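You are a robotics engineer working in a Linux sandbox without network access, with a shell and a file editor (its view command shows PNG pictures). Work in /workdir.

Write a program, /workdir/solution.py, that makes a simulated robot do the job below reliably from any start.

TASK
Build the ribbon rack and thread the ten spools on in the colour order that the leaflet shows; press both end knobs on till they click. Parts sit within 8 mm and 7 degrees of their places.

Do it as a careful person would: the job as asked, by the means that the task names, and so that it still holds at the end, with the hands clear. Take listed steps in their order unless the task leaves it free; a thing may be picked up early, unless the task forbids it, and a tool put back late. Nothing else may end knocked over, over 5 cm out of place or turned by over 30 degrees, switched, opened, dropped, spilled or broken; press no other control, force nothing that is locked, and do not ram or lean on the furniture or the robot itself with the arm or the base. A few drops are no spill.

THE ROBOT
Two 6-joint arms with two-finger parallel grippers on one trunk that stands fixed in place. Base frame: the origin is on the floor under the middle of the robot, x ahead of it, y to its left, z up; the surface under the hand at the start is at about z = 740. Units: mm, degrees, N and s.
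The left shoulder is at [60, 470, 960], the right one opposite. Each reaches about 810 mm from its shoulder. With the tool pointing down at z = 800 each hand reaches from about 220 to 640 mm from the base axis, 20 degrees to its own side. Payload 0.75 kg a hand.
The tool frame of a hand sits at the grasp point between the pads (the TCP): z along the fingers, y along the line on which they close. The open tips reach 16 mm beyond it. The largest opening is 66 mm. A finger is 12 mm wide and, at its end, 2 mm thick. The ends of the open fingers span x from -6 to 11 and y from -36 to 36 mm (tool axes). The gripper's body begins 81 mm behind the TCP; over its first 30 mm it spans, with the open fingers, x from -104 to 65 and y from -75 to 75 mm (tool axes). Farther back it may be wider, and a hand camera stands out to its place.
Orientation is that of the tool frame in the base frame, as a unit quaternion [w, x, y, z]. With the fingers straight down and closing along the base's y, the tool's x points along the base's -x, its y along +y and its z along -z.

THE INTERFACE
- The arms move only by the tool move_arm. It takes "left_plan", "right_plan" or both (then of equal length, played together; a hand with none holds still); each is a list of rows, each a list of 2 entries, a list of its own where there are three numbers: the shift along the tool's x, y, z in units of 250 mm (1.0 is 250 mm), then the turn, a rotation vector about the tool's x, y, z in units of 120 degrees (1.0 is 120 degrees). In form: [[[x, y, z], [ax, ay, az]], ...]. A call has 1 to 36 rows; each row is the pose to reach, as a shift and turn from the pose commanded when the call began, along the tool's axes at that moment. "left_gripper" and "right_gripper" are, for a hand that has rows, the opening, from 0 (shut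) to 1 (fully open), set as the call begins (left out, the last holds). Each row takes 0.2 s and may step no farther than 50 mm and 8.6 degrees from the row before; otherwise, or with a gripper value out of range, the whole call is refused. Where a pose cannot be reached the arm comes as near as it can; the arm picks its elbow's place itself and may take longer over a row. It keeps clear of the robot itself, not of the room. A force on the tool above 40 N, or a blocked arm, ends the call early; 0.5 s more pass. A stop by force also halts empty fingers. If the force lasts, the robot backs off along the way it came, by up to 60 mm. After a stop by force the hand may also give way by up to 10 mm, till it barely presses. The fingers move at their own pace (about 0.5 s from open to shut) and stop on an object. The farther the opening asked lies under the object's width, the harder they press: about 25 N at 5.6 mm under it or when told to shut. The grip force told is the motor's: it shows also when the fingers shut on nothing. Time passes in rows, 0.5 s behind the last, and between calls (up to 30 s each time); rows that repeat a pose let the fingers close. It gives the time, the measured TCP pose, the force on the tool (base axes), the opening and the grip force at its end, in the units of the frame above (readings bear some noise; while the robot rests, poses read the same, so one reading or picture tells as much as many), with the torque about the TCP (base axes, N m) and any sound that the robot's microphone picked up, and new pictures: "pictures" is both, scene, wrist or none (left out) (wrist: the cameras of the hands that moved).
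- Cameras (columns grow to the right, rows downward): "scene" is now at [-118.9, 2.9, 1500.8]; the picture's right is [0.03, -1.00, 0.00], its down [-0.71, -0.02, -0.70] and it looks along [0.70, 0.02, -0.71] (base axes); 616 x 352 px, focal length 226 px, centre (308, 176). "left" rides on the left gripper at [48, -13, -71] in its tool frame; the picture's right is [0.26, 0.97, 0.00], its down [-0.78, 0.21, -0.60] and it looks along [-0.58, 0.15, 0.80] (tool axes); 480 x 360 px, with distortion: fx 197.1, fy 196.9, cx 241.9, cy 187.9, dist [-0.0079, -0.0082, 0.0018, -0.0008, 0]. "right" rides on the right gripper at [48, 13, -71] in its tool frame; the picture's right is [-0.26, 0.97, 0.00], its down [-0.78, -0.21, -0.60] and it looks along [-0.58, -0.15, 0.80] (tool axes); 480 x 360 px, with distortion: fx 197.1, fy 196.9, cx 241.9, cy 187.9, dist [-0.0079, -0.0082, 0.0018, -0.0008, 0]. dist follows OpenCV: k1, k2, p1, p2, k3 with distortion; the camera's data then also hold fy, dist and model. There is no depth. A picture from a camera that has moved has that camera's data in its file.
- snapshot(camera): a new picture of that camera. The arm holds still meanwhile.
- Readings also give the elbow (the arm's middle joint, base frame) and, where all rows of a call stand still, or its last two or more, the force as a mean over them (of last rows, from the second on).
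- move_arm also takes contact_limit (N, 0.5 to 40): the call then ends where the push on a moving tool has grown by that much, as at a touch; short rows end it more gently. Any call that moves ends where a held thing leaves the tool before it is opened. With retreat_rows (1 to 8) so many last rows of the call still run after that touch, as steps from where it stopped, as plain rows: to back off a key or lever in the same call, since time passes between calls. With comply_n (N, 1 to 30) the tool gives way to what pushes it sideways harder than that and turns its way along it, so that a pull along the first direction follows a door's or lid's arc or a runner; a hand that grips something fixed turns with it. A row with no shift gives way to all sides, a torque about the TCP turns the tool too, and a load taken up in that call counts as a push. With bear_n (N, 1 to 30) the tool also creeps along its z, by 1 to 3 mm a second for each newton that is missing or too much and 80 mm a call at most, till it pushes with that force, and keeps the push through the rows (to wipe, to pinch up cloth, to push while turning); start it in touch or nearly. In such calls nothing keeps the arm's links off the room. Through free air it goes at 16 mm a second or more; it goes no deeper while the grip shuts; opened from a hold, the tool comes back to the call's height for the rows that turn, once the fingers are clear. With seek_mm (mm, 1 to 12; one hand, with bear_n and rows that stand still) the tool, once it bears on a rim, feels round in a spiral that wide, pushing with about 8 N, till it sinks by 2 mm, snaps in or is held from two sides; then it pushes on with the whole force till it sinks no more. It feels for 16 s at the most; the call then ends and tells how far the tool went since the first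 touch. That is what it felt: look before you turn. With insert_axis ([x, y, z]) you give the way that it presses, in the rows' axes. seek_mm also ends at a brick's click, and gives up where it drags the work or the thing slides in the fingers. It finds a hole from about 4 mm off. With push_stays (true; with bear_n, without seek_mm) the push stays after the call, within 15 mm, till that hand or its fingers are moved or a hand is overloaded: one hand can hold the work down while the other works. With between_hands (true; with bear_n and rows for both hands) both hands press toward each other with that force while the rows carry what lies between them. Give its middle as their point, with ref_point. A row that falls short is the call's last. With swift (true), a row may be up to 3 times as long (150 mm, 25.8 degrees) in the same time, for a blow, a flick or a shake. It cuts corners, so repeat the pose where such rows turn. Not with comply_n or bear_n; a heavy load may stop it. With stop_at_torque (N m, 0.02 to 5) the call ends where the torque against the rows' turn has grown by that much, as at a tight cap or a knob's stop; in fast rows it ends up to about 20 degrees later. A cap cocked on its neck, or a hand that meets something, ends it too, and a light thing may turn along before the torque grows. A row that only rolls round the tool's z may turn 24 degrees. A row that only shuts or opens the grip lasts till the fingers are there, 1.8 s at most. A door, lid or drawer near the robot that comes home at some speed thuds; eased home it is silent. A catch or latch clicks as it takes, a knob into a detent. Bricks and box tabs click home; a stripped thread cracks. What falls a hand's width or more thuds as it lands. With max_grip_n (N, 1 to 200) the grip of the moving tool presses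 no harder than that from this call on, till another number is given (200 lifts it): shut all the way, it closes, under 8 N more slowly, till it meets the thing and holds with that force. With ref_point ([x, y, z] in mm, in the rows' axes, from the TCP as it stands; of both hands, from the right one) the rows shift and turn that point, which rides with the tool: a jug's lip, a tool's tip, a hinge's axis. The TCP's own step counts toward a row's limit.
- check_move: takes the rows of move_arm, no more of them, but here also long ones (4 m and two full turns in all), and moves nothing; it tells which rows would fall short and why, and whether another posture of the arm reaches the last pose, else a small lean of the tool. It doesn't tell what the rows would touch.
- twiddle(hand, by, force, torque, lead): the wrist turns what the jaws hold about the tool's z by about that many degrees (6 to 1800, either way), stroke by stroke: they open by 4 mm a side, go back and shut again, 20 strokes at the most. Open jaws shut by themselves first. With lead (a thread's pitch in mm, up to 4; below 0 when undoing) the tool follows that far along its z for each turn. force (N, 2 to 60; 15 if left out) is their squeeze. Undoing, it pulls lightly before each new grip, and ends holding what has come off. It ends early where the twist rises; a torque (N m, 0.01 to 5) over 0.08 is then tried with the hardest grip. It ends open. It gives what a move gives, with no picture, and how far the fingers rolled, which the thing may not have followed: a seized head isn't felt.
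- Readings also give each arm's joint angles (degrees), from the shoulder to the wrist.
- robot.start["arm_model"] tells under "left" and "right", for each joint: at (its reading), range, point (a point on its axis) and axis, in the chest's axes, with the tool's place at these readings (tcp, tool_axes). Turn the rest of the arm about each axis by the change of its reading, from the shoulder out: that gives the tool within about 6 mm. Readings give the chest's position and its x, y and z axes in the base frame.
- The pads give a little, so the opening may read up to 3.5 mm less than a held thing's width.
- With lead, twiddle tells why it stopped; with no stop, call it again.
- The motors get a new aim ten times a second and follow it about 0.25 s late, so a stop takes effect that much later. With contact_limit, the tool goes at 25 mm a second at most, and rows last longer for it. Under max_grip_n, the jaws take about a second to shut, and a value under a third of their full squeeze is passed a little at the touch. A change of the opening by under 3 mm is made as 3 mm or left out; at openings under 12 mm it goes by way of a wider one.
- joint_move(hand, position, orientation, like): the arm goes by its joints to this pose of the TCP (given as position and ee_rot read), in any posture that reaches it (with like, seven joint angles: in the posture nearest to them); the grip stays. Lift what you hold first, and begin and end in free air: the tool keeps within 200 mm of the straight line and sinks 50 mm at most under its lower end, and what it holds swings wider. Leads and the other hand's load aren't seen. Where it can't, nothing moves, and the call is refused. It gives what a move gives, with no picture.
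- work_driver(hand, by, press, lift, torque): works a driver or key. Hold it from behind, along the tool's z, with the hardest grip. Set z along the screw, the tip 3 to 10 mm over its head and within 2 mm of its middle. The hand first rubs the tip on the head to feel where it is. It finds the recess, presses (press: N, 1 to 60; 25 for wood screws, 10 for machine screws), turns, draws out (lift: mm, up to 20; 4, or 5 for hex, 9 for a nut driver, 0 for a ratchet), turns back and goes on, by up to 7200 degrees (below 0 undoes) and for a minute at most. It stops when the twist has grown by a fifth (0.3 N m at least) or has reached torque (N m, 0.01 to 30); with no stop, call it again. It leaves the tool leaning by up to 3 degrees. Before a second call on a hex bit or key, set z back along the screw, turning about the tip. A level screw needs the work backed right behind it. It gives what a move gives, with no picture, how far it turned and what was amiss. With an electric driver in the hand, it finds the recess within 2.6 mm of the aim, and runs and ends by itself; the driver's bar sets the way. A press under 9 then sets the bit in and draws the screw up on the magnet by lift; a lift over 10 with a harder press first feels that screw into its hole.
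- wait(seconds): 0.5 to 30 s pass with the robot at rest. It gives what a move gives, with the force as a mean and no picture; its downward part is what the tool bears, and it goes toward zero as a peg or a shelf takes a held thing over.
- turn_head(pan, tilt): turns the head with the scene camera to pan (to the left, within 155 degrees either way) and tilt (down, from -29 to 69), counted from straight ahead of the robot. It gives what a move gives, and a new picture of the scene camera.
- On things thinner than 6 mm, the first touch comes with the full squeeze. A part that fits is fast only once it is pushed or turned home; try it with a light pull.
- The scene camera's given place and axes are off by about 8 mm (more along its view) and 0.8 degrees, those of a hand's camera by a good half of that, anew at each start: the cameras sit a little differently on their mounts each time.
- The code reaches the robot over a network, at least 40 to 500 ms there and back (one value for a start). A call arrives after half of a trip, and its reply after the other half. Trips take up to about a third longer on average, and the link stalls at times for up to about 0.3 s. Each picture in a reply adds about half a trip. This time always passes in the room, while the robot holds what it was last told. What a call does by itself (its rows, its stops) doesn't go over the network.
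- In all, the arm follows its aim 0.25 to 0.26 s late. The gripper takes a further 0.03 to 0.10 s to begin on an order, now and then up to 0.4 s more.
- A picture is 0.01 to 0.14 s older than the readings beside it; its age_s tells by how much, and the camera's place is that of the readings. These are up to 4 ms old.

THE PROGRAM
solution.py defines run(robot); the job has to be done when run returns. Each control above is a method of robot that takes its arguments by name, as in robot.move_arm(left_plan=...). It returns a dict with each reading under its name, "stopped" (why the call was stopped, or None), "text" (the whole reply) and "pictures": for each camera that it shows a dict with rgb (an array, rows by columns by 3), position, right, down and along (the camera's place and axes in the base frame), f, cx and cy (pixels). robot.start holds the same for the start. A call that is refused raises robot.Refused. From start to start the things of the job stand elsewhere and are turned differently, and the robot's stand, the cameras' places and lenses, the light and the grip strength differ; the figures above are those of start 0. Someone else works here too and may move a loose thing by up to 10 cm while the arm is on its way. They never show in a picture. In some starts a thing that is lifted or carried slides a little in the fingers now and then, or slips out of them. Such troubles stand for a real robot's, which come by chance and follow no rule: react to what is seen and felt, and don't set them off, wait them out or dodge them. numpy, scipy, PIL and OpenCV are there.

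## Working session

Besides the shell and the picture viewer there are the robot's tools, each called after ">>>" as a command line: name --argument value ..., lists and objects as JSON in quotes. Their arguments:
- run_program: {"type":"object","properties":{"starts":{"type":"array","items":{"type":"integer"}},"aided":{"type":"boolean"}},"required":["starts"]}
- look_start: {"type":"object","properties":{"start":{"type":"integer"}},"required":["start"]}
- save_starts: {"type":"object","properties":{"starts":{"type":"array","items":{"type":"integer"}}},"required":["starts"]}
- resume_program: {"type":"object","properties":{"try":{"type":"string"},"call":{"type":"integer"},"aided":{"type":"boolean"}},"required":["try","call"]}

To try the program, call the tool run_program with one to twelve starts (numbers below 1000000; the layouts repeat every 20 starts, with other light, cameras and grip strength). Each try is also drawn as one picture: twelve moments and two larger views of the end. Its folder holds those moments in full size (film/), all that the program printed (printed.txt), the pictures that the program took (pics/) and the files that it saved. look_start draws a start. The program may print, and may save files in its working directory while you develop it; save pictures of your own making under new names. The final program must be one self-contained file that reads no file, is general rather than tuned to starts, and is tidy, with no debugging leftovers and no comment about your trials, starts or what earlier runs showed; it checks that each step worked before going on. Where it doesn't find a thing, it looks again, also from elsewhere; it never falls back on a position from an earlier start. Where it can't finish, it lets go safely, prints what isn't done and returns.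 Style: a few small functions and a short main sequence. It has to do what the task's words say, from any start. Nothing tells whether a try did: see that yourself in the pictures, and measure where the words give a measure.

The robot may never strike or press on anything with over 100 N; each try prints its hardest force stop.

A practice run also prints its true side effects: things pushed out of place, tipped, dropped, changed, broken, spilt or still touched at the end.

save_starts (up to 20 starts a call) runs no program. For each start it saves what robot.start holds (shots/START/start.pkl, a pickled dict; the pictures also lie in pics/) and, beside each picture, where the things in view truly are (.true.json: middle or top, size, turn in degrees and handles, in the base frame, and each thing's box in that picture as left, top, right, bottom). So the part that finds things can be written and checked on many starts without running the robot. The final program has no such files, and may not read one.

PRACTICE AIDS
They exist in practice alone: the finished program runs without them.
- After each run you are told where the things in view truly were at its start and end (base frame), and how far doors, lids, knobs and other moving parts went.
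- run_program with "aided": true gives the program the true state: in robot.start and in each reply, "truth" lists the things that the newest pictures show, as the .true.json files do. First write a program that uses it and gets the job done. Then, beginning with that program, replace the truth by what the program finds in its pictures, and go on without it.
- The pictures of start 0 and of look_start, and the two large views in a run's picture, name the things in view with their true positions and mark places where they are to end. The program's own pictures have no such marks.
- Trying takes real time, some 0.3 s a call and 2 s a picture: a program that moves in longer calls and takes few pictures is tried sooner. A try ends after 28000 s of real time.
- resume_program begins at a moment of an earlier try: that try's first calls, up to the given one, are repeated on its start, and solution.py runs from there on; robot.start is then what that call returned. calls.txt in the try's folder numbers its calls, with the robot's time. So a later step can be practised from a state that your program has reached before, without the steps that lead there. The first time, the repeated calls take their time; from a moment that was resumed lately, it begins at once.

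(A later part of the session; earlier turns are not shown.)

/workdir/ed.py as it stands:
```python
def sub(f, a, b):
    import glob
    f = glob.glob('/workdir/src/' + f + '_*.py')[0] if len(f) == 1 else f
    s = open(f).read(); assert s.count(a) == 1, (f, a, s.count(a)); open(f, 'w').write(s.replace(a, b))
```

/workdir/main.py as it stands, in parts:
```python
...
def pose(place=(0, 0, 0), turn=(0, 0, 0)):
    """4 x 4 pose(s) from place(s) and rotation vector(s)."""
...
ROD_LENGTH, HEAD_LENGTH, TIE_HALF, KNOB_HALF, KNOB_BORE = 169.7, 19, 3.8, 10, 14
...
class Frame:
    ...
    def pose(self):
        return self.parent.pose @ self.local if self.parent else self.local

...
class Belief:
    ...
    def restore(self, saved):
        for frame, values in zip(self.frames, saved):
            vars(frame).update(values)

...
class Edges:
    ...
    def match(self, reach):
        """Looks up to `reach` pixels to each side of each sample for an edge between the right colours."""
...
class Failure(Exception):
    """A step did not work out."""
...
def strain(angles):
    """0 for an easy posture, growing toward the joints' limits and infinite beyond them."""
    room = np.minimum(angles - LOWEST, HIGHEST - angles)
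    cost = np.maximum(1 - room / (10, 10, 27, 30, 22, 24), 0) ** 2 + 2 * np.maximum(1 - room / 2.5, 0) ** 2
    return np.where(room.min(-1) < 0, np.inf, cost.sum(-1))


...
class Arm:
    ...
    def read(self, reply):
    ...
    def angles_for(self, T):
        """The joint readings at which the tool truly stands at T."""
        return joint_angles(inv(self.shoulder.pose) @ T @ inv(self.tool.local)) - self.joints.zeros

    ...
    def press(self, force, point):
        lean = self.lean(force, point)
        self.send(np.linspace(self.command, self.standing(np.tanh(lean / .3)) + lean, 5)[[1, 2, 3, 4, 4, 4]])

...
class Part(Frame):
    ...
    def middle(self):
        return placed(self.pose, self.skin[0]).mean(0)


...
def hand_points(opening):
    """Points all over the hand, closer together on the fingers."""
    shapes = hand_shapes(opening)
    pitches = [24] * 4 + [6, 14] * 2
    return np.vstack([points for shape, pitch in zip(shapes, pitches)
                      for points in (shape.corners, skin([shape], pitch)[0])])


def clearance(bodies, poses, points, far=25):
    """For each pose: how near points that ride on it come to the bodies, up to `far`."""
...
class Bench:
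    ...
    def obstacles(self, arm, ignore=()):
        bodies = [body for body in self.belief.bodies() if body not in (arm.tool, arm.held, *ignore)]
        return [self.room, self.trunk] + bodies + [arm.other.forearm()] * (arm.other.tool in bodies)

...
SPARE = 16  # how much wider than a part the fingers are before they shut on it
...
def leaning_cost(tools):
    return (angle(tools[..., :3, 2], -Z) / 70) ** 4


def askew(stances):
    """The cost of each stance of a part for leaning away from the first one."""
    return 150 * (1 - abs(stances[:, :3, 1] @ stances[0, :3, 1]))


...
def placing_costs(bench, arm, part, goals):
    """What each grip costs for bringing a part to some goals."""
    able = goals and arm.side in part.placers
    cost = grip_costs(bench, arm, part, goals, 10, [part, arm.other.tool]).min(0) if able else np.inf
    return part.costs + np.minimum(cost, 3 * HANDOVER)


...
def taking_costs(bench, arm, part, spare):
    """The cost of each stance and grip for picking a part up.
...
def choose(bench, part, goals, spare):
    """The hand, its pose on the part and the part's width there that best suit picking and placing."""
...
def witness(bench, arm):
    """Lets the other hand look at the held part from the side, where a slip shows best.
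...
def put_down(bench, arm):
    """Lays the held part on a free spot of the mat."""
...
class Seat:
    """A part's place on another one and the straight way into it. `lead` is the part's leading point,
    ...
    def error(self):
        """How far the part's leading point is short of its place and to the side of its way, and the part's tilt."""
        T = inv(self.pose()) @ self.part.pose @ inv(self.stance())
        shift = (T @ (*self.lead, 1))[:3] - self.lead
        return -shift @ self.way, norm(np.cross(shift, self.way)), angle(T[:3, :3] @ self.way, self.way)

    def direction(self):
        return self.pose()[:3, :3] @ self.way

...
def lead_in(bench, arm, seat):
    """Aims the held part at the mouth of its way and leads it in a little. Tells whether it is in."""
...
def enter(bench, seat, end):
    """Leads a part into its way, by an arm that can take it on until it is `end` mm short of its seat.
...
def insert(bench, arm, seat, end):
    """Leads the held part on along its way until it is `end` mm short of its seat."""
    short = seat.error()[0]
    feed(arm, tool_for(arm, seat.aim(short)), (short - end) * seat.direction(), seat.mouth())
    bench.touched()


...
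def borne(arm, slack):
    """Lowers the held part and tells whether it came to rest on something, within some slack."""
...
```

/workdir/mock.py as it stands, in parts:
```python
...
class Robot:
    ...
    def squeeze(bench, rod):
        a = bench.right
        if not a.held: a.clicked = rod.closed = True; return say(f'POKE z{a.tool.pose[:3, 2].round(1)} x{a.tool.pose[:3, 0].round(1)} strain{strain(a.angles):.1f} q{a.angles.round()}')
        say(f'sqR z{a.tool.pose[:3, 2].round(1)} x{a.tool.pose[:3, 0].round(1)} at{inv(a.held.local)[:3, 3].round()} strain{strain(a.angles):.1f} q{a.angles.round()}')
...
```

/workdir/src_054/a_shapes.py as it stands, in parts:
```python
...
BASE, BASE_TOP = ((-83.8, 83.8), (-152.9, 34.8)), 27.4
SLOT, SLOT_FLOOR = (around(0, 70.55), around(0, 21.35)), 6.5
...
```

```bash
cd /workdir/runs; for d in 055_start* 050_start* 047_start*; do [ -f $d/log.txt ] || continue; python - $d <<'E'
import sys,re
L=open(sys.argv[1]+'/log.txt').read().split('\n')
a=next((i for i,l in enumerate(L) if '##### fit_upright' in l),None)
if a is None: sys.exit()
out=[]; held=None
for l in L[a:]:
    if '##### fit_rod' in l: break
    m=re.match(r'\s+advance to (-?\d+): at (\S+) \[(.*?)\]',l)
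    if m and -13<int(m.group(1))<9 and len(out)<8: out.append(f'{m.group(2)}:{m.group(3).split()[0]}' + ('B' if 'BLOCKED' in l else ''))
    if 'lead_in' in l: print(sys.argv[1][-4:], ' '.join(out), '|', re.sub(r'np.|array','',l.split('lead_in')[1])); out=[]
    if 'feed' in l: print('      ', l)
E
done
```

```text
5008 7.1:-1. 2.8:-1.7 0.9:2.2 -1.0:-0.6 -3.2:1.1 -6.2:0.8 -9.9:0.9 -11.6:0.7 |  ('left', True_, ([8.3, 1.1, 0.4]))
         [37-38] feed 8: left 0.6
5010 6.0:-0.6 4.8:0.3 3.1:-0.3 -3.5:0.1 -5.8:0.5 -5.6:0.5 -11.7:0.4 -12.9:0.5 |  ('left', True_, ([8. , 0.3, 0.2]))
         [37-38] feed 8: left 0.3
5011 6.8:-0.6 2.1:-0.2 -1.7:0.1 -2.2:0.4 -6.7:0.5 -9.3:0.7 -12.1:0.4 |  ('left', True_, ([8.1, 1.5, 0.1]))
         [36-37] feed 8: left 0.8
5014 3.2:-2.5 -0.4:-2. -2.3:-0.3 -4.5:0.6 -5.5:0.5 -9.6:0.4 -10.8:0.4 |  ('left', True_, ([10. ,  0.5,  0.5]))
         [39-40] feed 10: left 0.4
5016 5.3:-1.2 3.3:-0.9 2.0:-0.8 0.6:-1.2 0.6:-1.B -3.1:2.3 -3.4:2.5 -4.6:3.8B |  ('left', True_, ([12.3,  1.7,  5.1]))
         [45-64] feed 12: left 12.4
5016 7.7:-1.2 5.8:1.5 2.8:-0.7 -0.1:-1. -0.8:-0.3 -3.8:3.1 -4.2:3.9B -7.8:4.2 |  ('left', True_, ([10.8,  2.4,  1.9]))
         [86-87] feed 11: left 0.8
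6001 10.9:-0.6 1.3:-2.4 -0.8:-2. -1.9:-0.6 -3.4:0.4 -5.1:2.1B -6.5:3.3B -7.5:4.3 |  ('left', True_, ([12.7,  1.8,  7.1]))
         [45-63] feed 13: left 12.6
6001 5.9:-0. 5.0:0.1 1.7:-0.6 0.0:-0.5 -1.1:0.3 -5.7:0.8 -9.1:0.8 -11.7:0.9 |  ('left', True_, ([8.8, 1.1, 0.2]))
         [84-85] feed 9: left 2.0
6005 7.7:2.1 3.1:-4. 1.1:-1.6 -0.5:-0.2 -0.8:0.2 -1.7:1.1B -2.9:2.7B -4.6:3.8 |  ('left', True_, ([10.6,  4.8,  7.9]))
         [45-63] feed 11: left 11.8
6005 8.3:0.6 4.4:0. 0.7:-0.8 0.5:0.4 -3.6:-0.2 -5.5:0.4 -7.1:0.2 -9.7:0.1 |  ('left', True_, ([10.9,  0.2,  0.1]))
         [82-83] feed 11: left 0.7
6006 4.6:-2. 0.1:-0.9 -0.1:-0.8 -3.8:0. -6.0:-0. -8.3:0.3 -12.4:0. |  ('left', True_, ([7.8, 2.2, 0.6]))
         [36-37] feed 8: left 1.1
6007 6.5:-0.5 3.7:-0.1 0.4:-1.5 -0.9:-1.3 -3.2:0.2 -6.1:-0.1 -9.6:-0. -12.2:-0.1 |  ('left', True_, ([8.4, 0.7, 0.2]))
         [37-38] feed 8: left 1.9
6009 4.8:-2.6 0.1:-0.7 -3.4:-0.1 -5.5:-0.1 -6.0:0. -8.2:0.4 -14.2:-0. |  ('left', True_, ([6.3, 1.4, 0.2]))
         [36-37] feed 6: left 0.8
6013 4.4:-0.3 -0.1:-0.8 -0.7:0.5 -4.8:-0.2 -7.2:-0.3 -10.4:-0.1 -13.1:-0.2 |  ('left', True_, ([7.6, 1.4, 0.2]))
         [36-37] feed 8: left 0.7
6017 9.8:2.2 1.8:-0.2 -1.0:0.7 -1.2:0.7 -1.8:0.9B -1.7:0.9B -1.8:1.1B -11.7:0.1 |  ('left', True_, ([9.1, 1.5, 0.4]))
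         [38-39] feed 9: left 1.5
4000 8.8:-1.5 2.4:-1.7 -0.3:-1.9 -1.8:0.7 -5.2:1.1 -6.6:0.8 -10.2:1. -13.0:1. |  ('left', True_, ([7.6, 1.3, 0.3]))
         [37-38] feed 8: left 0.3
4001 6.3:-1.1 6.2:-0.9 -0.7:-0.3 -2.0:0.3 -8.0:0.7 -9.4:0.4 -15.0:1. |  ('left', True_, ([4.3, 1.3, 0.1]))
         [37-38] feed 4: left 0.5
4002 8.5:0.1 2.8:-1.8 0.3:-1.2 0.0:1.7 -0.8:2.2 -1.3:1.9B -2.3:1.4B -8.1:-0.3 |  ('left', True_, ([8.4, 1. , 0.5]))
         [39-40] feed 8: left 0.4
4003 4.8:-2.3 -0.1:-2.2 -1.7:1.8 -3.6:1.3 -4.7:2.5 -6.8:4.4 -9.0:5.9 |  ('left', True_, ([12. ,  1.4,  5.3]))
         [36-54] feed 12: left 10.5
4003 9.2:0. 0.3:-2. 0.1:-0.6 -5.0:0.5 -9.9:-0.2 -13.9:-0.2 |  ('left', True_, ([6.5, 0.2, 0.1]))
         [75-76] feed 7: left 0.5
4005 5.3:-2.8 2.7:-0.4 1.1:0. -1.8:0.2 -4.8:0.4 -6.4:0.2 -9.9:0.1 -12.5:0.3 |  ('left', True_, ([8. , 1.2, 0.1]))
         [38-39] feed 8: left 0.3
4007 6.2:-0.8 2.7:-1.2 2.0:-1.6 -1.2:-0.9 -1.6:-0.6 -5.6:0.6 -9.7:0.7 -11.6:0.5 |  ('left', True_, ([8.7, 1.2, 0.8]))
         [37-38] feed 9: left 0.9
4012 5.4:-2.3 4.9:-1. -0.4:-0.9 -1.9:0.4 -3.1:0.5 -8.3:0.3 -9.6:0.4 -12.9:0.4 |  ('left', True_, ([6.4, 0.4, 0.1]))
         [37-38] feed 6: left 0.4
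4015 5.7:-1.9 3.5:-1.1 3.0:0.9 -0.6:0. -2.7:1.4 -7.0:1.4 -8.1:1.3 -11.7:1.5 |  ('left', True_, ([8.6, 1.7, 0.2]))
         [37-38] feed 9: left 0.9
4017 0.6:-2.7 0.4:-1.3 -1.7:2.4 -1.8:2.5B -1.8:2.8B -4.0:5.2 -4.5:5.7 -4.5:5.1 |  ('left', False, ([10.2,  1.6,  0.2]))
4017 4.1:-1.7 4.7:0.6 -1.4:-0.5 -6.7:0.5 -12.9:0.2 |  ('left', True_, ([7.2, 1.2, 0.2]))
         [61-62] feed 7: left 0.5
4019 8.7:0.8 4.6:-0.1 -0.8:-0.3 -2.9:0.1 -2.9:0.1 -3.0:0.2B -3.2:0.3B -3.2:0.3B |  ('left', True_, ([8.4, 0.7, 0.2]))
         [41-42] feed 8: left 0.5
         [46-47] feed 8: left -0.2
         [70-71] feed 8: left 0.7
         [60-61] feed 8: left 1.5
         [33-34] feed 10: left 0.7
```

```bash
cd /workdir/runs; grep -h "no hand reaches" 055_start6006/log.txt 055_start6017/log.txt 055_start6007/log.txt | cut -c1-200; ls 055_start6006/ck_* | tail -n 8;  ls 055_start6017/ck_* | tail -n 8; sed -n 975,1030p 055_start6006/log.txt | grep -v "^   \[" | cut -c1-200; grep -B25 -A12 "no hand reaches" 055_start6007/log.txt | cut -c1-200
```

```text
!! [529] FAILURE in fit_knob: no hand reaches there @ ['fit_knob', 'press_on', 'bring', 'pick', 'take', 'choose', 'best']
!! [539] FAILURE in fit_knob: no hand reaches there @ ['fit_knob', 'press_on', 'bring', 'pick', 'take', 'choose', 'best']
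!! [561] FAILURE in fit_knob: no hand reaches there @ ['fit_knob', 'press_on', 'bring', 'pick', 'take', 'choose', 'best']
!! [579] FAILURE in fit_knob: no hand reaches there @ ['fit_knob', 'press_on', 'bring', 'pick', 'take', 'choose', 'best']
!! [591] FAILURE in fit_knob: no hand reaches there @ ['fit_knob', 'press_on', 'bring', 'pick', 'take', 'choose', 'best']
!! [600] FAILURE in fit_knob: no hand reaches there @ ['fit_knob', 'press_on', 'bring', 'pick', 'take', 'choose', 'best']
!! [611] FAILURE in fit_knob: no hand reaches there @ ['fit_knob', 'press_on', 'bring', 'pick', 'take', 'choose', 'best']
!! [735] FAILURE in fit_knob: no hand reaches there @ ['fit_knob', 'press_on', 'bring', 'pick', 'take', 'choose', 'best']
!! [746] FAILURE in fit_knob: no hand reaches there @ ['fit_knob', 'press_on', 'bring', 'pick', 'take', 'choose', 'best']
!! [769] FAILURE in fit_knob: no hand reaches there @ ['fit_knob', 'press_on', 'bring', 'pick', 'take', 'choose', 'best']
!! [780] FAILURE in fit_knob: no hand reaches there @ ['fit_knob', 'press_on', 'bring', 'pick', 'take', 'choose', 'best']
!! [803] FAILURE in fit_knob: no hand reaches there @ ['fit_knob', 'press_on', 'bring', 'pick', 'take', 'choose', 'best']
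!! [814] FAILURE in fit_knob: no hand reaches there @ ['fit_knob', 'press_on', 'bring', 'pick', 'take', 'choose', 'best']
!! [837] FAILURE in fit_knob: no hand reaches there @ ['fit_knob', 'press_on', 'bring', 'pick', 'take', 'choose', 'best']
!! [401] FAILURE in fit_tie: no hand reaches there @ ['fit_tie', 'thread', 'enter', 'bring', 'pick', 'take', 'choose', 'best']
055_start6006/ck_step462.pkl
055_start6006/ck_step528.pkl
055_start6006/ck_step537.pkl
055_start6006/ck_step549.pkl
055_start6006/ck_step569.pkl
055_start6006/ck_step589.pkl
055_start6006/ck_step599.pkl
055_start6006/ck_step610.pkl
055_start6017/ck_step665.pkl
055_start6017/ck_step734.pkl
055_start6017/ck_step744.pkl
055_start6017/ck_step758.pkl
055_start6017/ck_step778.pkl
055_start6017/ck_step792.pkl
055_start6017/ck_step812.pkl
055_start6017/ck_step826.pkl
== find far knob
[521] left camera 0.8s kit:915/0.92/0.86
[522] left camera 0.8s kit:1056/0.88/0.84
  [522-522] locate (array([ 102.53, -179.6 ,   10.5 ,  -68.69,   67.97,  -70.95]), np.float64(0.8))
[523] left camera 0.8s kit:503/0.92/0.86 far:37/1.00/0.65
[524] left camera 0.7s kit:994/0.84/0.80 far:36/1.00/0.38
[525] left camera 0.6s kit:507/0.86/0.84 far:23/1.00/0.59
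  [525-525] locate (array([ 102.35, -179.49,    9.91,  -32.68, -109.85,  108.02]), np.float64(0.75))
[526] left camera 0.5s kit:693/0.96/0.86 far:36/1.00/0.72 near:19/0.26/0.82!
  [518-526] find [ 102.42 -179.36   10.03  -31.76 -108.43  108.84]
== look over
[527] left camera 1.2s kit:1006/0.86/0.85 far:35/1.00/0.49
[528] left camera 0.7s kit:848/0.88/0.86 far:37/1.00/0.62
## checkpoint step528 call 528
##### fit_knob far rod time 1231.6
== push home far rod
[529] left camera 0.6s kit:311/0.83/0.86 far:35/0.77/0.66
  [529-529] confirm ('far rod', True, array([ 0. , 21.9,  0. ,  0. ,  0. ,  0. ]))
  [528-529] push_home 0.9
== pick far knob
!! [529] FAILURE in fit_knob: no hand reaches there @ ['fit_knob', 'press_on', 'bring', 'pick', 'take', 'choose', 'best']
== recover True
== find far knob
[532] left camera 0.7s kit:1016/0.93/0.84
[533] left camera 0.6s kit:956/0.87/0.82
  [533-533] locate (array([ 102.51, -179.25,   10.15,  -81.68,   46.67,  -48.57]), np.float64(0.74))
[534] left camera 0.6s kit:467/0.92/0.85 far:35/1.00/0.63
[535] left camera 0.9s kit:997/0.84/0.81 far:36/1.00/0.36
[536] left camera 0.6s kit:523/0.90/0.84 far:24/1.00/0.66
  [536-536] locate (array([ 102.35, -179.21,    9.97,  -46.51,  -97.39,   97.21]), np.float64(0.74))
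[537] left camera 0.6s kit:697/0.96/0.86 far:36/1.00/0.79 near:19/0.26/0.79!
  [531-537] find [ 102.34 -179.31   10.08  -45.61  -96.32   97.76]
## checkpoint step537 call 537
##### fit_knob far rod time 1296.5
== push home far rod
[539] left camera 0.9s kit:557/0.87/0.88 far:42/0.88/0.58
  [539-539] confirm ('far rod', True, array([ 0.  , 21.54,  0.  ,  0.  ,  0.  ,  0.  ]))
  [537-539] push_home 0.5
== pick far knob
  advance to -12: at -12.0 [-1.  -1.3] tilt [ 0.1 -0.1 -0.2] F [-12.   11.2   0.5] 
   [390] l n5 miss [ 2.1 -1.4  9.2] q [-41.  50.  58.  11.  64.  43.] F [-4.3  2.6 10.8] open 45.4
   [391] l n2 miss [-1.4 -1.  -0.4] q [-41.  50.  58.  11.  65.  43.] F [ 11.  -10.1  -3.5] open 45.4
  [389-391] borne True
   [392] l n3 miss [-0.6 -1.4 -0.2] q [-40.  49.  61.  11.  64.  43.] F [ 13.2 -12.4  -3.9] open 45.4
   [393] l n3 miss [-0.  -1.7 -0.2] q [-39.  47.  63.  11.  63.  44.] F [ 12.4 -11.   -3.4] open 45.4
   [394] l n3 miss [-0.5 -2.6  0.7] q [-39.  46.  65.  11.  62.  44.] F [ 12.8 -10.6  -3.5] open 45.4
   [395] l n1 miss [-0.2 -1.6  0.5] q [-39.  46.  65.  11.  62.  45.] F [ 8.8 -8.4 -3.8] open 45.4
  [391-395] feed 29: left 1.6
   [398] l n5 miss [-0.6 -1.1 -1.3] q [-40.  39.  66.  10.  69.  45.] F [-0.3  1.2 -5.1] open 61.4
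[398] left camera 0.6s kit:454/0.85/0.80 tie:15/0.07/0.78! black:57/0.81/0.79
  [398-398] confirm ('black spool', True, array([  -0.01, -118.86,   -3.29,   -0.54,    0.  ,   -0.12]))
## checkpoint step398 call 398
##### fit_tie time 790.2
== push home far rod
   [400] l n28 miss [-0.   0.2 -1. ] q [  6.  35.  90. -54.  73. -59.] F [-4.1 -1.1  2.7] open 66.0
[400] left camera 0.6s kit:616/0.79/0.83 far:43/0.88/0.53
  [400-400] confirm ('far rod', True, array([-0.  , 21.88,  0.  ,  0.  , -0.  , -0.  ]))
  [398-400] push_home 0.9
== push home near rod
   [401] l n7 miss [ 2.3 -0.1  1. ] q [  7.  23. 113. -57.  67. -50.] F [ 8.   0.6 -3.5] open 66.0
[401] left camera 0.6s kit:700/0.78/0.83 tie:107/0.16/0.78! near:42/0.90/0.66
  [401-401] confirm ('near rod', True, array([ 0.  , 21.75, -0.  ,  0.  ,  0.  ,  0.  ]))
  [400-401] push_home 0.8
== pick tie bar
!! [401] FAILURE in fit_tie: no hand reaches there @ ['fit_tie', 'thread', 'enter', 'bring', 'pick', 'take', 'choose', 'best']
== recover False
== find tie bar
   [404] l n5 miss [-1.   0.8 -1. ] q [ 11.  25.  96. -60.  60. -28.] F [-9.5 -2.1  2.4] open 66.0
[404] left camera 0.3s kit:147/0.71/0.88
   [405] l n21 miss [-0.6  0.3 -0.2] q [ -21.   24.   60.   -0.   76. -123.] F [-0.1  1.3 -7. ] open 66.0
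[405] left camera 0.5s kit:497/0.79/0.85
  [405-405] locate (array([130.46,  -7.81,  12.27,   1.13,  -0.62, -88.4 ]), np.float64(0.85))
   [406] l n15 miss [ 0.6  0.4 -0.3] q [   6.   41.   81.  -65.   65. -106.] F [ 2.7 -0.1  3.6] open 66.0
[406] left camera 0.7s kit:464/0.76/0.86 tie:76/0.96/0.86
   [407] l n19 miss [-1.1  0.  -2. ] q [-35.  21.  83.  10.  60. -98.] F [ 8.1 -4.7 -0.4] open 66.0
[407] left camera 0.6s kit:241/0.90/0.86 tie:138/0.86/0.66
   [408] l n17 miss [ 2.6 -0.3  4. ] q [-11.  29.  83. -24.  58.   1.] F [-3.8  0.   1.2] open 66.0
```

```bash
cd /workdir; cat > t86.py <<'E'
from devtools import *
import main as m
from main import *
for path, k in (('055_start6006/ck_step528.pkl', 0), ('055_start6017/ck_step734.pkl', 1)):
    bench = restore(path); rod = bench.rods[k]; part = rod.knob
    print(path, 'knob at', part.pose[:3, 3], 'axis', part.pose[:3, 1], 'kit', bench.kit.pose[:3, 3])
    depth = KNOB_BORE + 1
    seat = Seat(rod.knob, rod, (0, depth - KNOB_HALF - ROD_LENGTH, .7), Y, KNOB_HALF, depth, 3.5)
    goals = seat.goals(4)
    for arm in bench.arms:
        placing = placing_costs(bench, arm, part, goals)
        for spare in (16, 8):
            take = taking_costs(bench, arm, part, spare)
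            print(arm.side, spare, 'take min', take.min(), 'finite', np.isfinite(take).sum(), 'placing min', placing.min())
        stances = part.pose @ part.symmetries
        T = stances[:, None] @ part.grips
        lean = leaning_cost(T); st = strain(arm.angles_for(T))
        ok = (lean < 8) & np.isfinite(st)
        print('  lean ok', (lean < 8).sum(), 'reach ok', ok.sum())
        if ok.any():
            for body in bench.obstacles(arm, [arm.other.tool]):
                c = clearance([body], T[ok], hand_points(32))
                if c.min() < 3: print('     ', body.name, 'blocks', (c < .3).sum(), 'max', c.max().round(1))
            c = clearance(bench.obstacles(arm, [arm.other.tool]), T[ok], hand_points(32)); print('   best clearance', c.max())
        print('   askew', askew(stances).min(), askew(stances).max())
E
python t86.py
```

```text
055_start6006/ck_step528.pkl knob at [623.87  75.07 758.17] axis [ 0. -0. -1.] kit [521.83 254.69 748.29]
left 16 take min inf finite 0 placing min 12.0
left 8 take min inf finite 0 placing min 12.0
  lean ok 4080 reach ok 423
      room blocks 183 max 13.3
      kit blocks 54 max 13.3
      base blocks 308 max 14.5
      upright blocks 126 max 25.0
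      tie bar blocks 392 max 5.0
      far rod blocks 347 max 10.1
      blue spool blocks 97 max 25.0
      purple spool blocks 153 max 25.0
      pink spool blocks 318 max 20.9
      grey spool blocks 406 max 6.0
      black spool blocks 416 max 6.6
      near rod blocks 69 max 25.0
      red spool blocks 44 max 25.0
      orange spool blocks 70 max 25.0
      yellow spool blocks 76 max 25.0
      green spool blocks 97 max 25.0
      teal spool blocks 105 max 25.0
   best clearance 0.2233471624128498
   askew 8.326672684688674e-14 1.6653345369377348e-13
right 16 take min inf finite 0 placing min 2.43276010324274
right 8 take min inf finite 0 placing min 2.43276010324274
  lean ok 4080 reach ok 0
   askew 8.326672684688674e-14 1.6653345369377348e-13
055_start6017/ck_step734.pkl knob at [615.85 -56.89 762.31] axis [ 0.42 -0.91 -0.02] kit [576.03 110.03 750.08]
left 16 take min inf finite 0 placing min 12.0
left 8 take min inf finite 0 placing min 12.0
  lean ok 4640 reach ok 0
   askew -3.3306690738754696e-14 8.326672684688674e-14
right 16 take min inf finite 0 placing min 0.15697844499148036
right 8 take min inf finite 0 placing min 0.15697844499148036
  lean ok 4640 reach ok 281
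      room blocks 259 max 7.7
      kit blocks 241 max 7.7
      base blocks 142 max 8.7
      tie bar blocks 72 max 25.0
      far rod blocks 5 max 25.0
      far knob blocks 24 max 25.0
      near rod blocks 23 max 25.0
      orange spool blocks 18 max 25.0
      yellow spool blocks 13 max 25.0
      green spool blocks 25 max 25.0
      teal spool blocks 61 max 25.0
   best clearance 0.2870209498676388
   askew -3.3306690738754696e-14 8.326672684688674e-14
```

```bash
cd /workdir; cat > t87.py <<'E'
from devtools import *
import main as m
from main import *
for path, k in [(p[5:], 0) for p in sorted(glob.glob('runs/055_start6006/ck_step*'))[-7:]] + [(p[5:], 1) for p in sorted(glob.glob('runs/055_start6017/ck_step*'))[-7:]]:
    bench = restore(path); rod = bench.rods[k]; part = rod.knob
    out = []
    for spare in (8, 6, 5, 4):
        out.append(min(taking_costs(bench, arm, part, spare).min() for arm in bench.arms))
    print(path, part.pose[:3, 3], part.pose[:3, 1], np.round(out, 1))
E
python t87.py; grep -n "def hand_shapes" -A22 src/a_shapes.py; grep -n "FINGER" src/a_shapes.py
```

```text
055_start6006/ck_step528.pkl [623.87  75.07 758.17] [ 0. -0. -1.] [inf inf inf 3.8]
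055_start6006/ck_step537.pkl [623.92  75.2  757.91] [-0.01 -0.01 -1.  ] [inf inf inf inf]
055_start6006/ck_step549.pkl [623.86  75.1  758.23] [-0.01 -0.   -1.  ] [inf inf inf inf]
055_start6006/ck_step569.pkl [624.43  75.35 757.67] [-0.01  0.   -1.  ] [inf inf inf inf]
055_start6006/ck_step589.pkl [624.4   75.2  758.17] [-0.01 -0.   -1.  ] [inf inf inf inf]
055_start6006/ck_step599.pkl [624.44  74.86 757.62] [ 0.01  0.02 -1.  ] [inf inf 4.4 4.3]
055_start6006/ck_step610.pkl [624.18  74.95 757.98] [-0.  0. -1.] [inf inf inf inf]
055_start6017/ck_step734.pkl [615.85 -56.89 762.31] [ 0.42 -0.91 -0.02] [inf 2.9 2.7 2.7]
055_start6017/ck_step744.pkl [615.9  -56.74 762.37] [ 0.4  -0.91 -0.01] [inf 2.8 2.7 2.6]
055_start6017/ck_step758.pkl [615.62 -57.02 762.05] [ 0.44 -0.9  -0.01] [inf 3.2 2.8 2.7]
055_start6017/ck_step778.pkl [615.8  -57.06 762.23] [ 0.44 -0.9  -0.02] [inf 2.9 2.8 2.7]
055_start6017/ck_step792.pkl [615.64 -56.8  762.43] [ 0.41 -0.91 -0.  ] [inf 2.8 2.6 2.5]
055_start6017/ck_step812.pkl [615.71 -57.03 762.55] [ 0.4  -0.91  0.01] [inf 2.7 2.6 2.5]
055_start6017/ck_step826.pkl [615.77 -56.8  762.47] [ 0.41 -0.91 -0.  ] [inf 2.8 2.6 2.5]
273:def hand_shapes(opening):
274-    shapes = [box("hand", (-36, 22), around(0, 75), (-110, -81), None),
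275-              box("hand", (-38, 30), around(0, 30), (-225, -110), None),
276-              box("hand", (-115, -58), around(0, 22), (-148, -88), None),
277-              box("hand", (40, 66), around(0, 30), (-100, -76), None)]
278-    for side in (1, -1):
279-        sections = [(z, x, side * np.add(y, opening / 2)) for z, x, y in FINGER]
280-        shapes += [loft("hand", sections[:2]), loft("hand", sections[1:])]
281-    return shapes
282-
283-
284-def cast(shapes, eye, rays):
285-    """For each unit ray: how far it goes to the nearest shape, the paint there and a number for the face."""
286-    reach, paint, face = np.full(len(rays), np.inf), np.zeros(len(rays), int), np.zeros(len(rays), int)
287-    for shape in shapes:
288-        toward = shape.middle - eye
289-        clear = toward @ toward - shape.bound ** 2
290-        near = np.flatnonzero(rays @ toward > (np.sqrt(clear) if clear > 0 else -np.inf))
291-        if len(near):
292-            length, side = shape.hit(eye, rays[near])
293-            first = length < reach[near]
294-            near = near[first]
295-            reach[near], paint[near], face[near] = length[first], shape.paint, side[first]
269:FINGER = [(16, (-3, 7), (0, 2)), (-20, (-15, 16), (3.7, 17)), (-55, (-29, 28), (7.7, 25)), (-81, (-25, 25), (8.5, 25))]
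279:        sections = [(z, x, side * np.add(y, opening / 2)) for z, x, y in FINGER]
```

```bash
cd /workdir; python - <<'E'
from ed import sub
sub('g', '''def take(bench, part, goals):
    """Grasps a part where it lies. In a tight place, the fingers open less."""
    try:
        spare = SPARE
        arm, hold, width = choose(bench, part, goals, spare)
    except Failure:
        spare = SPARE / 2
        arm, hold, width = choose(bench, part, goals, spare)
''', '''def take(bench, part, goals, spare=SPARE):
    """Grasps a part where it lies. In a tight place, the fingers open less."""
    try:
        arm, hold, width = choose(bench, part, goals, spare)
    except Failure:
        if spare <= SPARE / 4:
            raise
        return take(bench, part, goals, spare / 2)
''')
sub('e', '''        self.closed = False  # whether its knob has clicked
''', '''        self.closed, self.squeezes = False, 0  # whether its knob has clicked, and how often that was tried
''')
sub('h', '''    rod.closed = bench.right.clicked
''', '''    rod.closed, rod.squeezes = bench.right.clicked, rod.squeezes + 1
''')
sub('h', '''    seat = Seat(bench.upright, bench.base, SLOT_FLOOR * Z, -Z, 0, BASE_TOP - SLOT_FLOOR, 2)
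    arm = enter(bench, seat, 0)
    insert(bench, arm, seat, 0)
    arm.press(6 * seat.direction(), bench.upright.middle())
    if seat.error()[0] > 4:
''', '''    """It is aimed a little beyond the slot's middle, since a sinking arm draws in."""
    seat = Seat(bench.upright, bench.base, X + SLOT_FLOOR * Z, -Z, 0, BASE_TOP - SLOT_FLOOR, 2)
    arm = enter(bench, seat, 0)
    if seat.error()[2] < 4:  # else it has caught on the rim and turned in the fingers
        insert(bench, arm, seat, 0)
        arm.press(6 * seat.direction(), bench.upright.middle())
    if seat.error()[0] > 4:
''')
sub('h', '''    upward only. Then both press. The knob is let go if it has clicked or at least rests on the rod."""''',
'''    upward only. Then both press. A knob that has not clicked may fall, so it is let go only as a last resort."""''')
sub('h', '''            if lead_in(bench, arm, seat) and borne(arm, 1.5):
                insert(bench, arm, seat, 4)
                squeeze(bench, rod)
                if rod.closed or borne(arm, 1.5):
''', '''            threaded = lead_in(bench, arm, seat) and borne(arm, 1.5)
            if threaded:
                insert(bench, arm, seat, 4)
                squeeze(bench, rod)
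                if rod.closed or rod.squeezes > 2:
''')
sub('h', '''        witness(bench, arm)
    raise Failure(f"the {rod.knob.name} does not go on its rod")
''', '''        witness(bench, arm)
        if threaded:  # it has slid back in the fingers and needs a new grip
            put_down(bench, arm)
            raise Failure(f"the {rod.knob.name} does not click")
    raise Failure(f"the {rod.knob.name} does not go on its rod")
''')
E
./build.sh; cat mock.py; cat src/a_shapes.py
```

```text
"""Kinematic dry run of the planner on the layouts: mock.py LAYOUT [first step]"""
from devtools import *
import json, types
import main as m
from main import *
NOISE = float(os.environ.get('NOISE', 0))
def truth(n):
    things = {}
    for f in glob.glob(f'/workdir/shots/{n}/pics/*.true.json'):
        for t in json.load(open(f))['things']: things.setdefault(t['name'], t)
    return things
class Robot:
    class Refused(Exception): pass
    def __init__(s, n):
        s.start = pickle.load(open(f'/workdir/shots/{n}/start.pkl', 'rb')); s.state = dict(s.start, pictures={}, stopped=None, text=''); s.calls = 0; s.width = 0
    def move_arm(s, **kw):
        s.calls += 1
        for side in ('left', 'right'):
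            if side + '_plan' in kw:
                T = Arm.read_pose(types.SimpleNamespace(side=side), s.state); row = kw[side + '_plan'][-1]
                T = T @ pose(np.array(row[0]) * 250, np.array(row[1]) * 120)
                s.state[side + '_position'] = T[:3, 3]; s.state[side + '_ee_rot'] = np.roll(Rotation.from_matrix(T[:3, :3]).as_quat(), 1)
            if side + '_gripper' in kw: s.state[side + '_opening'] = kw[side + '_gripper'] * 66 or s.width
        return dict(s.state, pictures={side: 1 for side in ('left', 'right') if 'pictures' in kw and side + '_plan' in kw})
    def joint_move(s, **kw): return s.state
def dry(n, first=0, shift=None, verbose=True, last=99):
    robot = Robot(n); bench = Bench(robot); things = truth(n); out = []
    say = lambda *a: out.append(' '.join(str(x) for x in a))
    c = np.array([t for k, t in things.items() if 'red' in k][0]['centre']); kit = np.r_[np.round((c[:2] - (554, -161)) / 50) * 50, 0] + (475.25, 157.85, 749)
    move = np.zeros(3) if shift is None else np.r_[shift, 0] + (475.25, 157.85, 749) - kit
    bench.belief.put(bench.kit, pose(kit + move), spread(0, 0))
    u, t = things['white upright'], things['white tie bar']
    bench.belief.put(bench.upright, pose(np.array(u['centre']) - 48.5 * Z + move, (u['yaw'] + 90) * Z), spread(0, 0))
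    bench.belief.put(bench.tie, pose(np.array(t['centre']) + move, (t['yaw'] + 90) * Z) @ turned(X, t['tilt']), spread(0, 0))
    for p in bench.parts: p.shapes = p.model
    for arm in bench.arms: arm.follow(arm.glide([PARKED]))
    m.friction = lambda a, d: 0 * a
    def look(self, arm): arm.shot = None; return types.SimpleNamespace(present=self.parts + [self.kit], absent=[], tally=lambda p: (1, 1))
    Bench.look = look; m.borne = lambda *a: True; m.squeeze = lambda a, b: setattr(bench.right, 'clicked', True); Arm.press = lambda *a: True
    def shut_on(bench, arm, part, hold, width, *a):
        robot.width = width; O['shut_on'](bench, arm, part, hold, width, *a); robot.width = 0
        if part.parent is not bench.kit and 'hand' not in part.parent.name: say(f'clamp{arm.side[0].upper()} z{arm.tool.pose[:3, 2].round(1)} at{hold[:3, 3].round()} strain{strain(arm.angles):.1f} q{arm.angles[1:3].round()}')
    def grasp(bench, arm, part, hold, width, *a):
        O['grasp'](bench, arm, part, hold, width, *a)
        if a and a[0] < SPARE: say('TIGHT')
        if NOISE: part.local = part.local @ stepped(NOISE * np.random.normal(size=6) * spread((1, .2, 1), (.7, 1.5, .7)))
        k = np.argmin([abs((part.symmetries @ g) - hold).sum((1, 2)).min() for g in part.grips])
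        say(f'{arm.side[0].upper()}:w{width:g},z{(arm.tool.pose[:3, 2]).round(1)}'.replace(' ', ''))
    def squeeze(bench, rod):
        a = bench.right
        if not a.held: a.clicked = rod.closed = True; return say(f'POKE z{a.tool.pose[:3, 2].round(1)} x{a.tool.pose[:3, 0].round(1)} strain{strain(a.angles):.1f} q{a.angles.round()}')
        say(f'sqR z{a.tool.pose[:3, 2].round(1)} x{a.tool.pose[:3, 0].round(1)} at{inv(a.held.local)[:3, 3].round()} strain{strain(a.angles):.1f} q{a.angles.round()}')
    m.squeeze = squeeze
    def stance_costs(*a): c = O['stance_costs'](*a); say(f'st{c.min():.1f}' + (f'/{c.argmin() // 4}' if len(c) == 20 else '')); return c
    def view(self, arm, target, *a, **k):
        try: r = O['view'](self, arm, target, *a, **k)
        except Failure as f: say('NOVIEW', f); raise
        d = target - arm.camera.pose[:3, 3]; hid = render(self.obstacles(arm, [a[3] if len(a) > 3 else None]), target, -unit(d)[None])[0][0] < norm(d)
        say(f'view{arm.side[0].upper()}:{norm(d):.0f}{unit(d).round(1)}{"HID" * int(hid)}'.replace(' ', '')); return r
    Bench.view = view
    m.grasp, m.stance_costs, m.shut_on = grasp, stance_costs, shut_on
    for k, (name, step, *args) in enumerate(leaflet(bench)[1:last]):
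        t0 = time.time(); out.clear()
        if k < first:
            if step is fit_upright: bench.belief.attach(bench.upright, bench.base); bench.upright.local = pose(SLOT_FLOOR * Z)
            if step is fit_rod: args[0].local = pose(21 * Y); hang(bench, args[0], 0, 0)
            if step is fit_spool: args[1].parent = args[0].hole; args[1].local = pose((51 - ROD_LENGTH) * Y); hang(bench, args[0], 0, 0)
            if step is fit_tie:
                bench.belief.attach(bench.tie, bench.upright); bench.tie.local = pose((0, -129.5, 65))
                for rod in bench.rods: hang(bench, rod, 0, 0, 22.6)
            continue
        try: step(bench, *args)
        except Failure as f: say('FAILURE', f); print(n, name, *out, traceback.extract_tb(f.__traceback__)[-3].name, traceback.extract_tb(f.__traceback__)[-2].name); return
        if verbose: print(n, name, *out, f'({time.time() - t0:.0f}s)', flush=True)
    print(n, 'calls', robot.calls)
O = dict(view=m.Bench.view, grasp=m.grasp, stance_costs=m.stance_costs, shut_on=m.shut_on)
if __name__ == '__main__':
    for n in sys.argv[1].split(','):
        n, *shift = map(int, n.split(':')); print('shift', shift) if shift else 0; dry(n, int(sys.argv[2]) if len(sys.argv) > 2 else 0, shift or None, last=int(sys.argv[3]) + 2 if len(sys.argv) > 3 else 99)
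"""Builds the ribbon rack of the leaflet with two arms.

The kit, its parts and both arms form one tree of frames. A Kalman filter fits the edges of their
models to the hand cameras' pictures, which also calibrates the arms. A planner picks hand and grasp
for each part, and each step is checked in new pictures. Units are mm, degrees and N.
"""
import contextlib
import functools
import itertools

import cv2
import numpy as np
from numpy.linalg import inv, norm, solve
from scipy.linalg import block_diag
from scipy.spatial import ConvexHull
from scipy.spatial.transform import Rotation

# ---------------------------------------------------------------- poses

X, Y, Z = np.eye(3)
RANDOM = np.random.default_rng(0)


def pose(place=(0, 0, 0), turn=(0, 0, 0)):
    """4 x 4 pose(s) from place(s) and rotation vector(s)."""
    place, turn = np.broadcast_arrays(np.asarray(place, float), np.asarray(turn, float))
    T = np.zeros(place.shape[:-1] + (4, 4))
    matrices = Rotation.from_rotvec(np.radians(turn).reshape(-1, 3)).as_matrix()
    T[..., :3, :3] = matrices.reshape(place.shape + (3,))
    T[..., :3, 3] = place
    T[..., 3, 3] = 1
    return T


def stepped(steps):
    """Pose(s) from shift and turn in one vector."""
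    return pose(steps[..., :3], steps[..., 3:])


def turned(axis, angles):
    return pose(turn=np.multiply.outer(angles, axis))


def placed(T, points):
    return np.asarray(points) @ np.swapaxes(T[..., :3, :3], -1, -2) + T[..., None, :3, 3]


def gap(A, B):
    """Shift and turn from B to A, along the axes of B."""
    D = inv(B) @ A
    return np.r_[D[:3, 3], Rotation.from_matrix(D[:3, :3]).as_rotvec(degrees=True)]


def combinations(*choices):
    return np.array(list(itertools.product(*choices)))


def unit(v):
    return v / np.maximum(norm(v, axis=-1, keepdims=True), 1e-9)


def angle(a, b):
    return np.degrees(np.arccos(np.clip(np.sum(unit(a) * unit(b), -1), -1, 1)))


def twists(T):
    """The world twists (6 x 6, mm and rad) of unit shifts and turns along a frame's own axes."""
    R, spin = T[:3, :3], np.radians(T[:3, :3])
    return np.block([[R, np.cross(T[:3, 3], spin.T).T], [np.zeros((3, 3)), spin]])


# ---------------------------------------------------------------- shapes

# Each paint: mean and spread of log(red / green), log(blue / green) and log brightness.
PAINTS = {
    "any": (0, 0, 0, 9, 9, 9),
    "mat": (.09, .22, 0, .03, .05, .45),
    "wood": (.22, -.29, .1, .06, .09, .55),
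    "slot": (.27, -.32, -.3, .06, .09, .5),
    "white": (.02, -.02, .4, .04, .05, .45),
    "hole": (.03, -.03, -.5, .2, .2, .8),
    "steel": (.01, .02, .35, .05, .07, .6),
    "brown": (.28, -.16, -.5, .07, .09, .45),
    "bore": (.28, -.1, -2.1, .15, .15, .6),
    "card": (.03, -.02, .4, .07, .08, .6),
    "hand": (0, 0, -1, .1, .1, .6),
    "red": (.95, .03, -.3, .28, .1, .55),
    "orange": (.54, -.68, 0, .12, .25, .55),
    "yellow": (.13, -.95, .15, .07, .3, .6),
    "green": (-.58, -.53, -.1, .17, .16, .55),
    "teal": (-.75, .04, -.1, .25, .06, .55),
    "blue": (-.38, .55, -.1, .16, .14, .55),
    "purple": (.38, .64, -.1, .12, .15, .55),
    "pink": (.49, .28, .3, .11, .07, .55),
    "grey": (-.02, .04, .2, .045, .05, .45),
    "black": (0, .04, -.75, .06, .07, .45),
}
PAINT = {name: k for k, name in enumerate(PAINTS)}
PAINT_MEAN, PAINT_SPREAD = np.hsplit(np.array(list(PAINTS.values()), float), 2)


class Shape:
    def __init__(self, paint, corners):
        self.paint, self.corners = PAINT[paint], np.array(corners, float)
        self.middle = (self.corners.min(0) + self.corners.max(0)) / 2
        self.bound = norm(self.corners - self.middle, axis=1).max()


class Block(Shape):
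    """A convex polyhedron. Its edges carry a sample every `pitch` mm, or none."""

    def __init__(self, paint, corners, pitch=4):
        super().__init__(paint, corners)
        hull = ConvexHull(self.corners)
        self.planes = np.unique(hull.equations.round(6), axis=0)
        self.points, self.tangents = np.zeros((2, 0, 3))
        for face, others in enumerate(hull.neighbors if pitch else []):
            for k, other in enumerate(others):
                if face < other and hull.equations[face, :3] @ hull.equations[other, :3] < .95:
                    a, b = self.corners[np.delete(hull.simplices[face], k)]
                    count = int(norm(b - a) / pitch) + 1
                    along = (np.arange(count)[:, None] + .5) / count
                    self.points = np.vstack([self.points, a + along * (b - a)])
                    self.tangents = np.vstack([self.tangents, [unit(b - a)] * count])

    def edges(self, eye):
        return self.points, self.tangents

    def hit(self, eye, rays):
        """How far each ray goes to this shape, and which face it meets."""
        slope = rays @ self.planes[:, :3].T + 1e-12
        reach = -(self.planes[:, :3] @ eye + self.planes[:, 3]) / slope
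        entries = np.where(slope < 0, reach, -np.inf)
        enter, leave = entries.max(1), np.where(slope > 0, reach, np.inf).min(1)
        return np.where((enter > 0) & (enter < leave), enter, np.inf), entries.argmax(1)

    def distance(self, points):
        return (points @ self.planes[:, :3].T + self.planes[:, 3]).max(-1)


class Drum(Shape):
    """A cylinder whose axis runs along y."""

    def __init__(self, paint, radius, ends, x=0., z=0.):
        self.radius, self.ends, self.axis = radius, ends, np.array([x, 0, z])
        ring = turned(Y, np.linspace(0, 360, int(12 + radius), endpoint=False))[:, :3, 0]
        super().__init__(paint, np.vstack([self.axis + radius * ring + y * Y for y in ends]))
        self.tangents = np.tile(np.cross(ring, Y), (2, 1))
        self.stations = np.linspace(*ends, int((ends[1] - ends[0]) / 3) + 2)[1:-1, None] * Y

    def edges(self, eye):
        out = (eye - self.axis) * (1, 0, 1)
        lean = min(self.radius / norm(out), 1)
        sides = [unit(out) * lean + np.cross(unit(out), Y) * s * np.sqrt(1 - lean ** 2) for s in (1, -1)]
        points = np.vstack([self.corners] + [self.axis + self.radius * s + self.stations for s in sides])
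        return points, np.vstack([self.tangents, np.tile(Y, (2 * len(self.stations), 1))])

    def hit(self, eye, rays):
        flat, start = rays[:, ::2], (eye - self.axis)[::2]
        square = (flat ** 2).sum(1) + 1e-12
        middle = -(flat @ start) / square
        half = middle ** 2 - (start @ start - self.radius ** 2) / square
        chord = np.sqrt(np.maximum(half, 0))
        caps = np.sort((np.array(self.ends) - eye[1]) / (rays[:, 1:2] + 1e-12), 1)
        enter, leave = np.maximum(middle - chord, caps[:, 0]), np.minimum(middle + chord, caps[:, 1])
        return np.where((half > 0) & (enter > 0) & (enter < leave), enter, np.inf), enter == caps[:, 0]

    def distance(self, points):
        out = norm((points - self.axis)[..., ::2], axis=-1) - self.radius
        return np.maximum(out, np.maximum(self.ends[0] - points[..., 1], points[..., 1] - self.ends[1]))


def box(paint, x, y, z, pitch=4):
    return Block(paint, list(itertools.product(x, y, z)), pitch)


def around(middle, half):
    return middle - half, middle + half


def loft(paint, sections, pitch=None):
    """A block through rectangles, each given as (z, x range, y range)."""
    return Block(paint, [(x, y, z) for z, xs, ys in sections for x in xs for y in ys], pitch)


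# ---------------------------------------------------------------- the kit

# The kit's frame lies on the mat under the middle of the slot; y runs along the rods to their heads.
TABLE_HEIGHT, MAT_THICKNESS = 740, 9
MAT = (-224.8, 134.2), (-351, 212.6)
BASE, BASE_TOP = ((-83.8, 83.8), (-152.9, 34.8)), 27.4
SLOT, SLOT_FLOOR = (around(0, 70.55), around(0, 21.35)), 6.5
SPOOL_RAILS = {-170: (-337, -189.2), -87: (-337, -189.2), -4: (-337, -245), 79: (-337, -245)}
ROD_RESTS = [(x, y) for x in (-133.4, -189.4) for y in (-104.2, -1)]
HOLES, HOLE_HEIGHT, UPRIGHT_HALF, ROD_DROOP = {"far": 43, "near": -43}, 69.2, 21, .8
ROD_LENGTH, HEAD_LENGTH, TIE_HALF, KNOB_HALF, KNOB_BORE = 169.7, 19, 3.8, 10, 14
SPOOL_WIDTH, SPOOL_PLAY, KNOB_WIDTH = 20, 3.3, 24

# The leaflet's colours on each rod, from the upright outward.
COLOUR_ORDER = {"near": ("red", "orange", "yellow", "green", "teal"),
                "far": ("blue", "purple", "pink", "grey", "black")}

# Where the kit's rails hold each part, which is where it is looked for first.
SPOOL_HOMES = {"green": (-170, -319), "black": (-170, -263), "orange": (-170, -207), "purple": (-87, -319),
               "teal": (-87, -263), "grey": (-87, -207), "yellow": (-4, -319), "blue": (-4, -263),
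               "red": (79, -319), "pink": (79, -263)}
ROD_HOMES = {"far": (-133.4, 21.3, 18), "near": (-189.4, 21.3, 18)}
KNOB_HOMES = {"far": (-150.2, 109.2, 11.9), "near": (-150.2, 172.2, 11.9)}
UPRIGHT_HOME, TIE_HOME = (4.8, 93.2, 0), (4.8, 176, 16)


def kit_shapes():
    shapes = [box("mat", *MAT, (-.1, 0), 6)]
    for side in (1, -1):
        shapes += [box("wood", around(x + side * 18.6, 2.9), y, (0, 5.2)) for x, y in SPOOL_RAILS.items()]
        shapes += [box("wood", around(x + side * 8.85, 3.45), around(y, 4.8), (0, 17.8)) for x, y in ROD_RESTS]
        shapes += [box("wood", around(KNOB_HOMES["far"][0] + side * 12.55, 2.85), (86, 195.6), (0, 4)),
                   box("wood", around(TIE_HOME[0], 25), around(TIE_HOME[1] + side * 7.55, 2.95), (0, 7.9))]
    return shapes


def room_shapes():
    """What the hands keep clear of besides the kit: the table, the leaflets and the kits next to this one."""
    return [box("any", (-260, 400), (-900, 700), (-60, -MAT_THICKNESS), None), box("any", *MAT, (-60, 0), None),
            loft("any", [(-9, (155, 330), (-900, 700)), (250, (275, 330), (-900, 700))]),
            box("any", (-180, 160), (290, 700), (-9, 50), None), box("any", (-180, 160), (-900, -420), (-9, 30), None)]


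def trunk_shapes():
    """The robot's own body, in the world's frame."""
    return [box("any", (-200, 172), around(0, 750), (0, 840), None)]


def within(points, ranges):
    return np.all([(low < points[:, k]) & (points[:, k] < high) for k, (low, high) in enumerate(ranges)], axis=0)


def base_shapes():
    return [box("wood", *BASE, (0, BASE_TOP)), box("slot", *SLOT, around(BASE_TOP, .02))]


def upright_shapes():
    return [box("white", around(0, 69.9), around(0, 20.9), (0, 96.9))] + [
        Drum("hole", 6.2, around(0, 20.92), x, HOLE_HEIGHT) for x in HOLES.values()]


def tie_shapes():
    return [box("white", around(0, 60), around(0, 3.8), around(0, 15.9))] + [
        Drum("hole", 7.3, around(0, 3.82), x) for x in HOLES.values()]


def rod_shapes():
    return [Drum("steel", 5.5, (-167.7, 0)), Drum("brown", 11.1, (0, .8)), Drum("brown", 11.9, (.8, 16.4)),
            Drum("brown", 9.4, (16.4, 19))]


def knob_shapes():
    return [Drum("brown", 9.6, (-10.3, -7.9)), Drum("brown", 11.9, (-7.9, 9)), Drum("brown", 11.1, (9, 9.8)),
            Drum("bore", 7, (7, 9.82))]


def spool_shapes(colour):
    return [Drum(colour, 22.7, around(0, 8.5)), Drum("card", 24, (-10.1, -8.5)), Drum("card", 24, (8.5, 10.1)),
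            Drum(colour, 19.9, around(0, 10.12)), Drum("card", 12, around(0, 10.14)),
            Drum("hole", 8.8, around(0, 10.16))]


# A finger's cross-sections in the tool frame, with y counted outward from its pad.
FINGER = [(16, (-3, 7), (0, 2)), (-20, (-15, 16), (3.7, 17)), (-55, (-29, 28), (7.7, 25)), (-81, (-25, 25), (8.5, 25))]


@functools.cache
def hand_shapes(opening):
    shapes = [box("hand", (-36, 22), around(0, 75), (-110, -81), None),
              box("hand", (-38, 30), around(0, 30), (-225, -110), None),
              box("hand", (-115, -58), around(0, 22), (-148, -88), None),
              box("hand", (40, 66), around(0, 30), (-100, -76), None)]
    for side in (1, -1):
        sections = [(z, x, side * np.add(y, opening / 2)) for z, x, y in FINGER]
        shapes += [loft("hand", sections[:2]), loft("hand", sections[1:])]
    return shapes


def cast(shapes, eye, rays):
    """For each unit ray: how far it goes to the nearest shape, the paint there and a number for the face."""
    reach, paint, face = np.full(len(rays), np.inf), np.zeros(len(rays), int), np.zeros(len(rays), int)
    for shape in shapes:
        toward = shape.middle - eye
        clear = toward @ toward - shape.bound ** 2
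        near = np.flatnonzero(rays @ toward > (np.sqrt(clear) if clear > 0 else -np.inf))
        if len(near):
            length, side = shape.hit(eye, rays[near])
            first = length < reach[near]
            near = near[first]
            reach[near], paint[near], face[near] = length[first], shape.paint, side[first]
    return reach, paint, face


def edges_of(shapes, eye):
    """Points on the edges and outlines of some shapes as an eye sees them, and the edges' directions there."""
    return [np.vstack(column) for column in zip(*[shape.edges(eye) for shape in shapes])]


def skin(shapes, pitch):
    """Points on the outside of some shapes, the way that each faces and its paint."""
    corners = np.vstack([shape.corners for shape in shapes])
    low, size = corners.min(0), np.ptp(corners, axis=0)
    counts = np.maximum(np.round(size / pitch), 2)
    grid = combinations(*[(np.arange(n) + .5) / n for n in counts]) * size + low
    found = []
    for axis, side in itertools.product(range(3), (1, -1)):
        outward = side * np.eye(3)[axis]
        eye = low + size / 2 + 1e5 * outward
        rays = unit(grid[grid[:, axis] == grid[0, axis]] - eye)
        reach, paint, _ = cast(shapes, eye, rays)
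        met = np.isfinite(reach)
        area = np.prod(np.delete(size / counts, axis))
        found.append((eye + rays[met] * reach[met, None], np.tile(area * outward, (met.sum(), 1)), paint[met]))
    return [np.concatenate(column) for column in zip(*found)]
```

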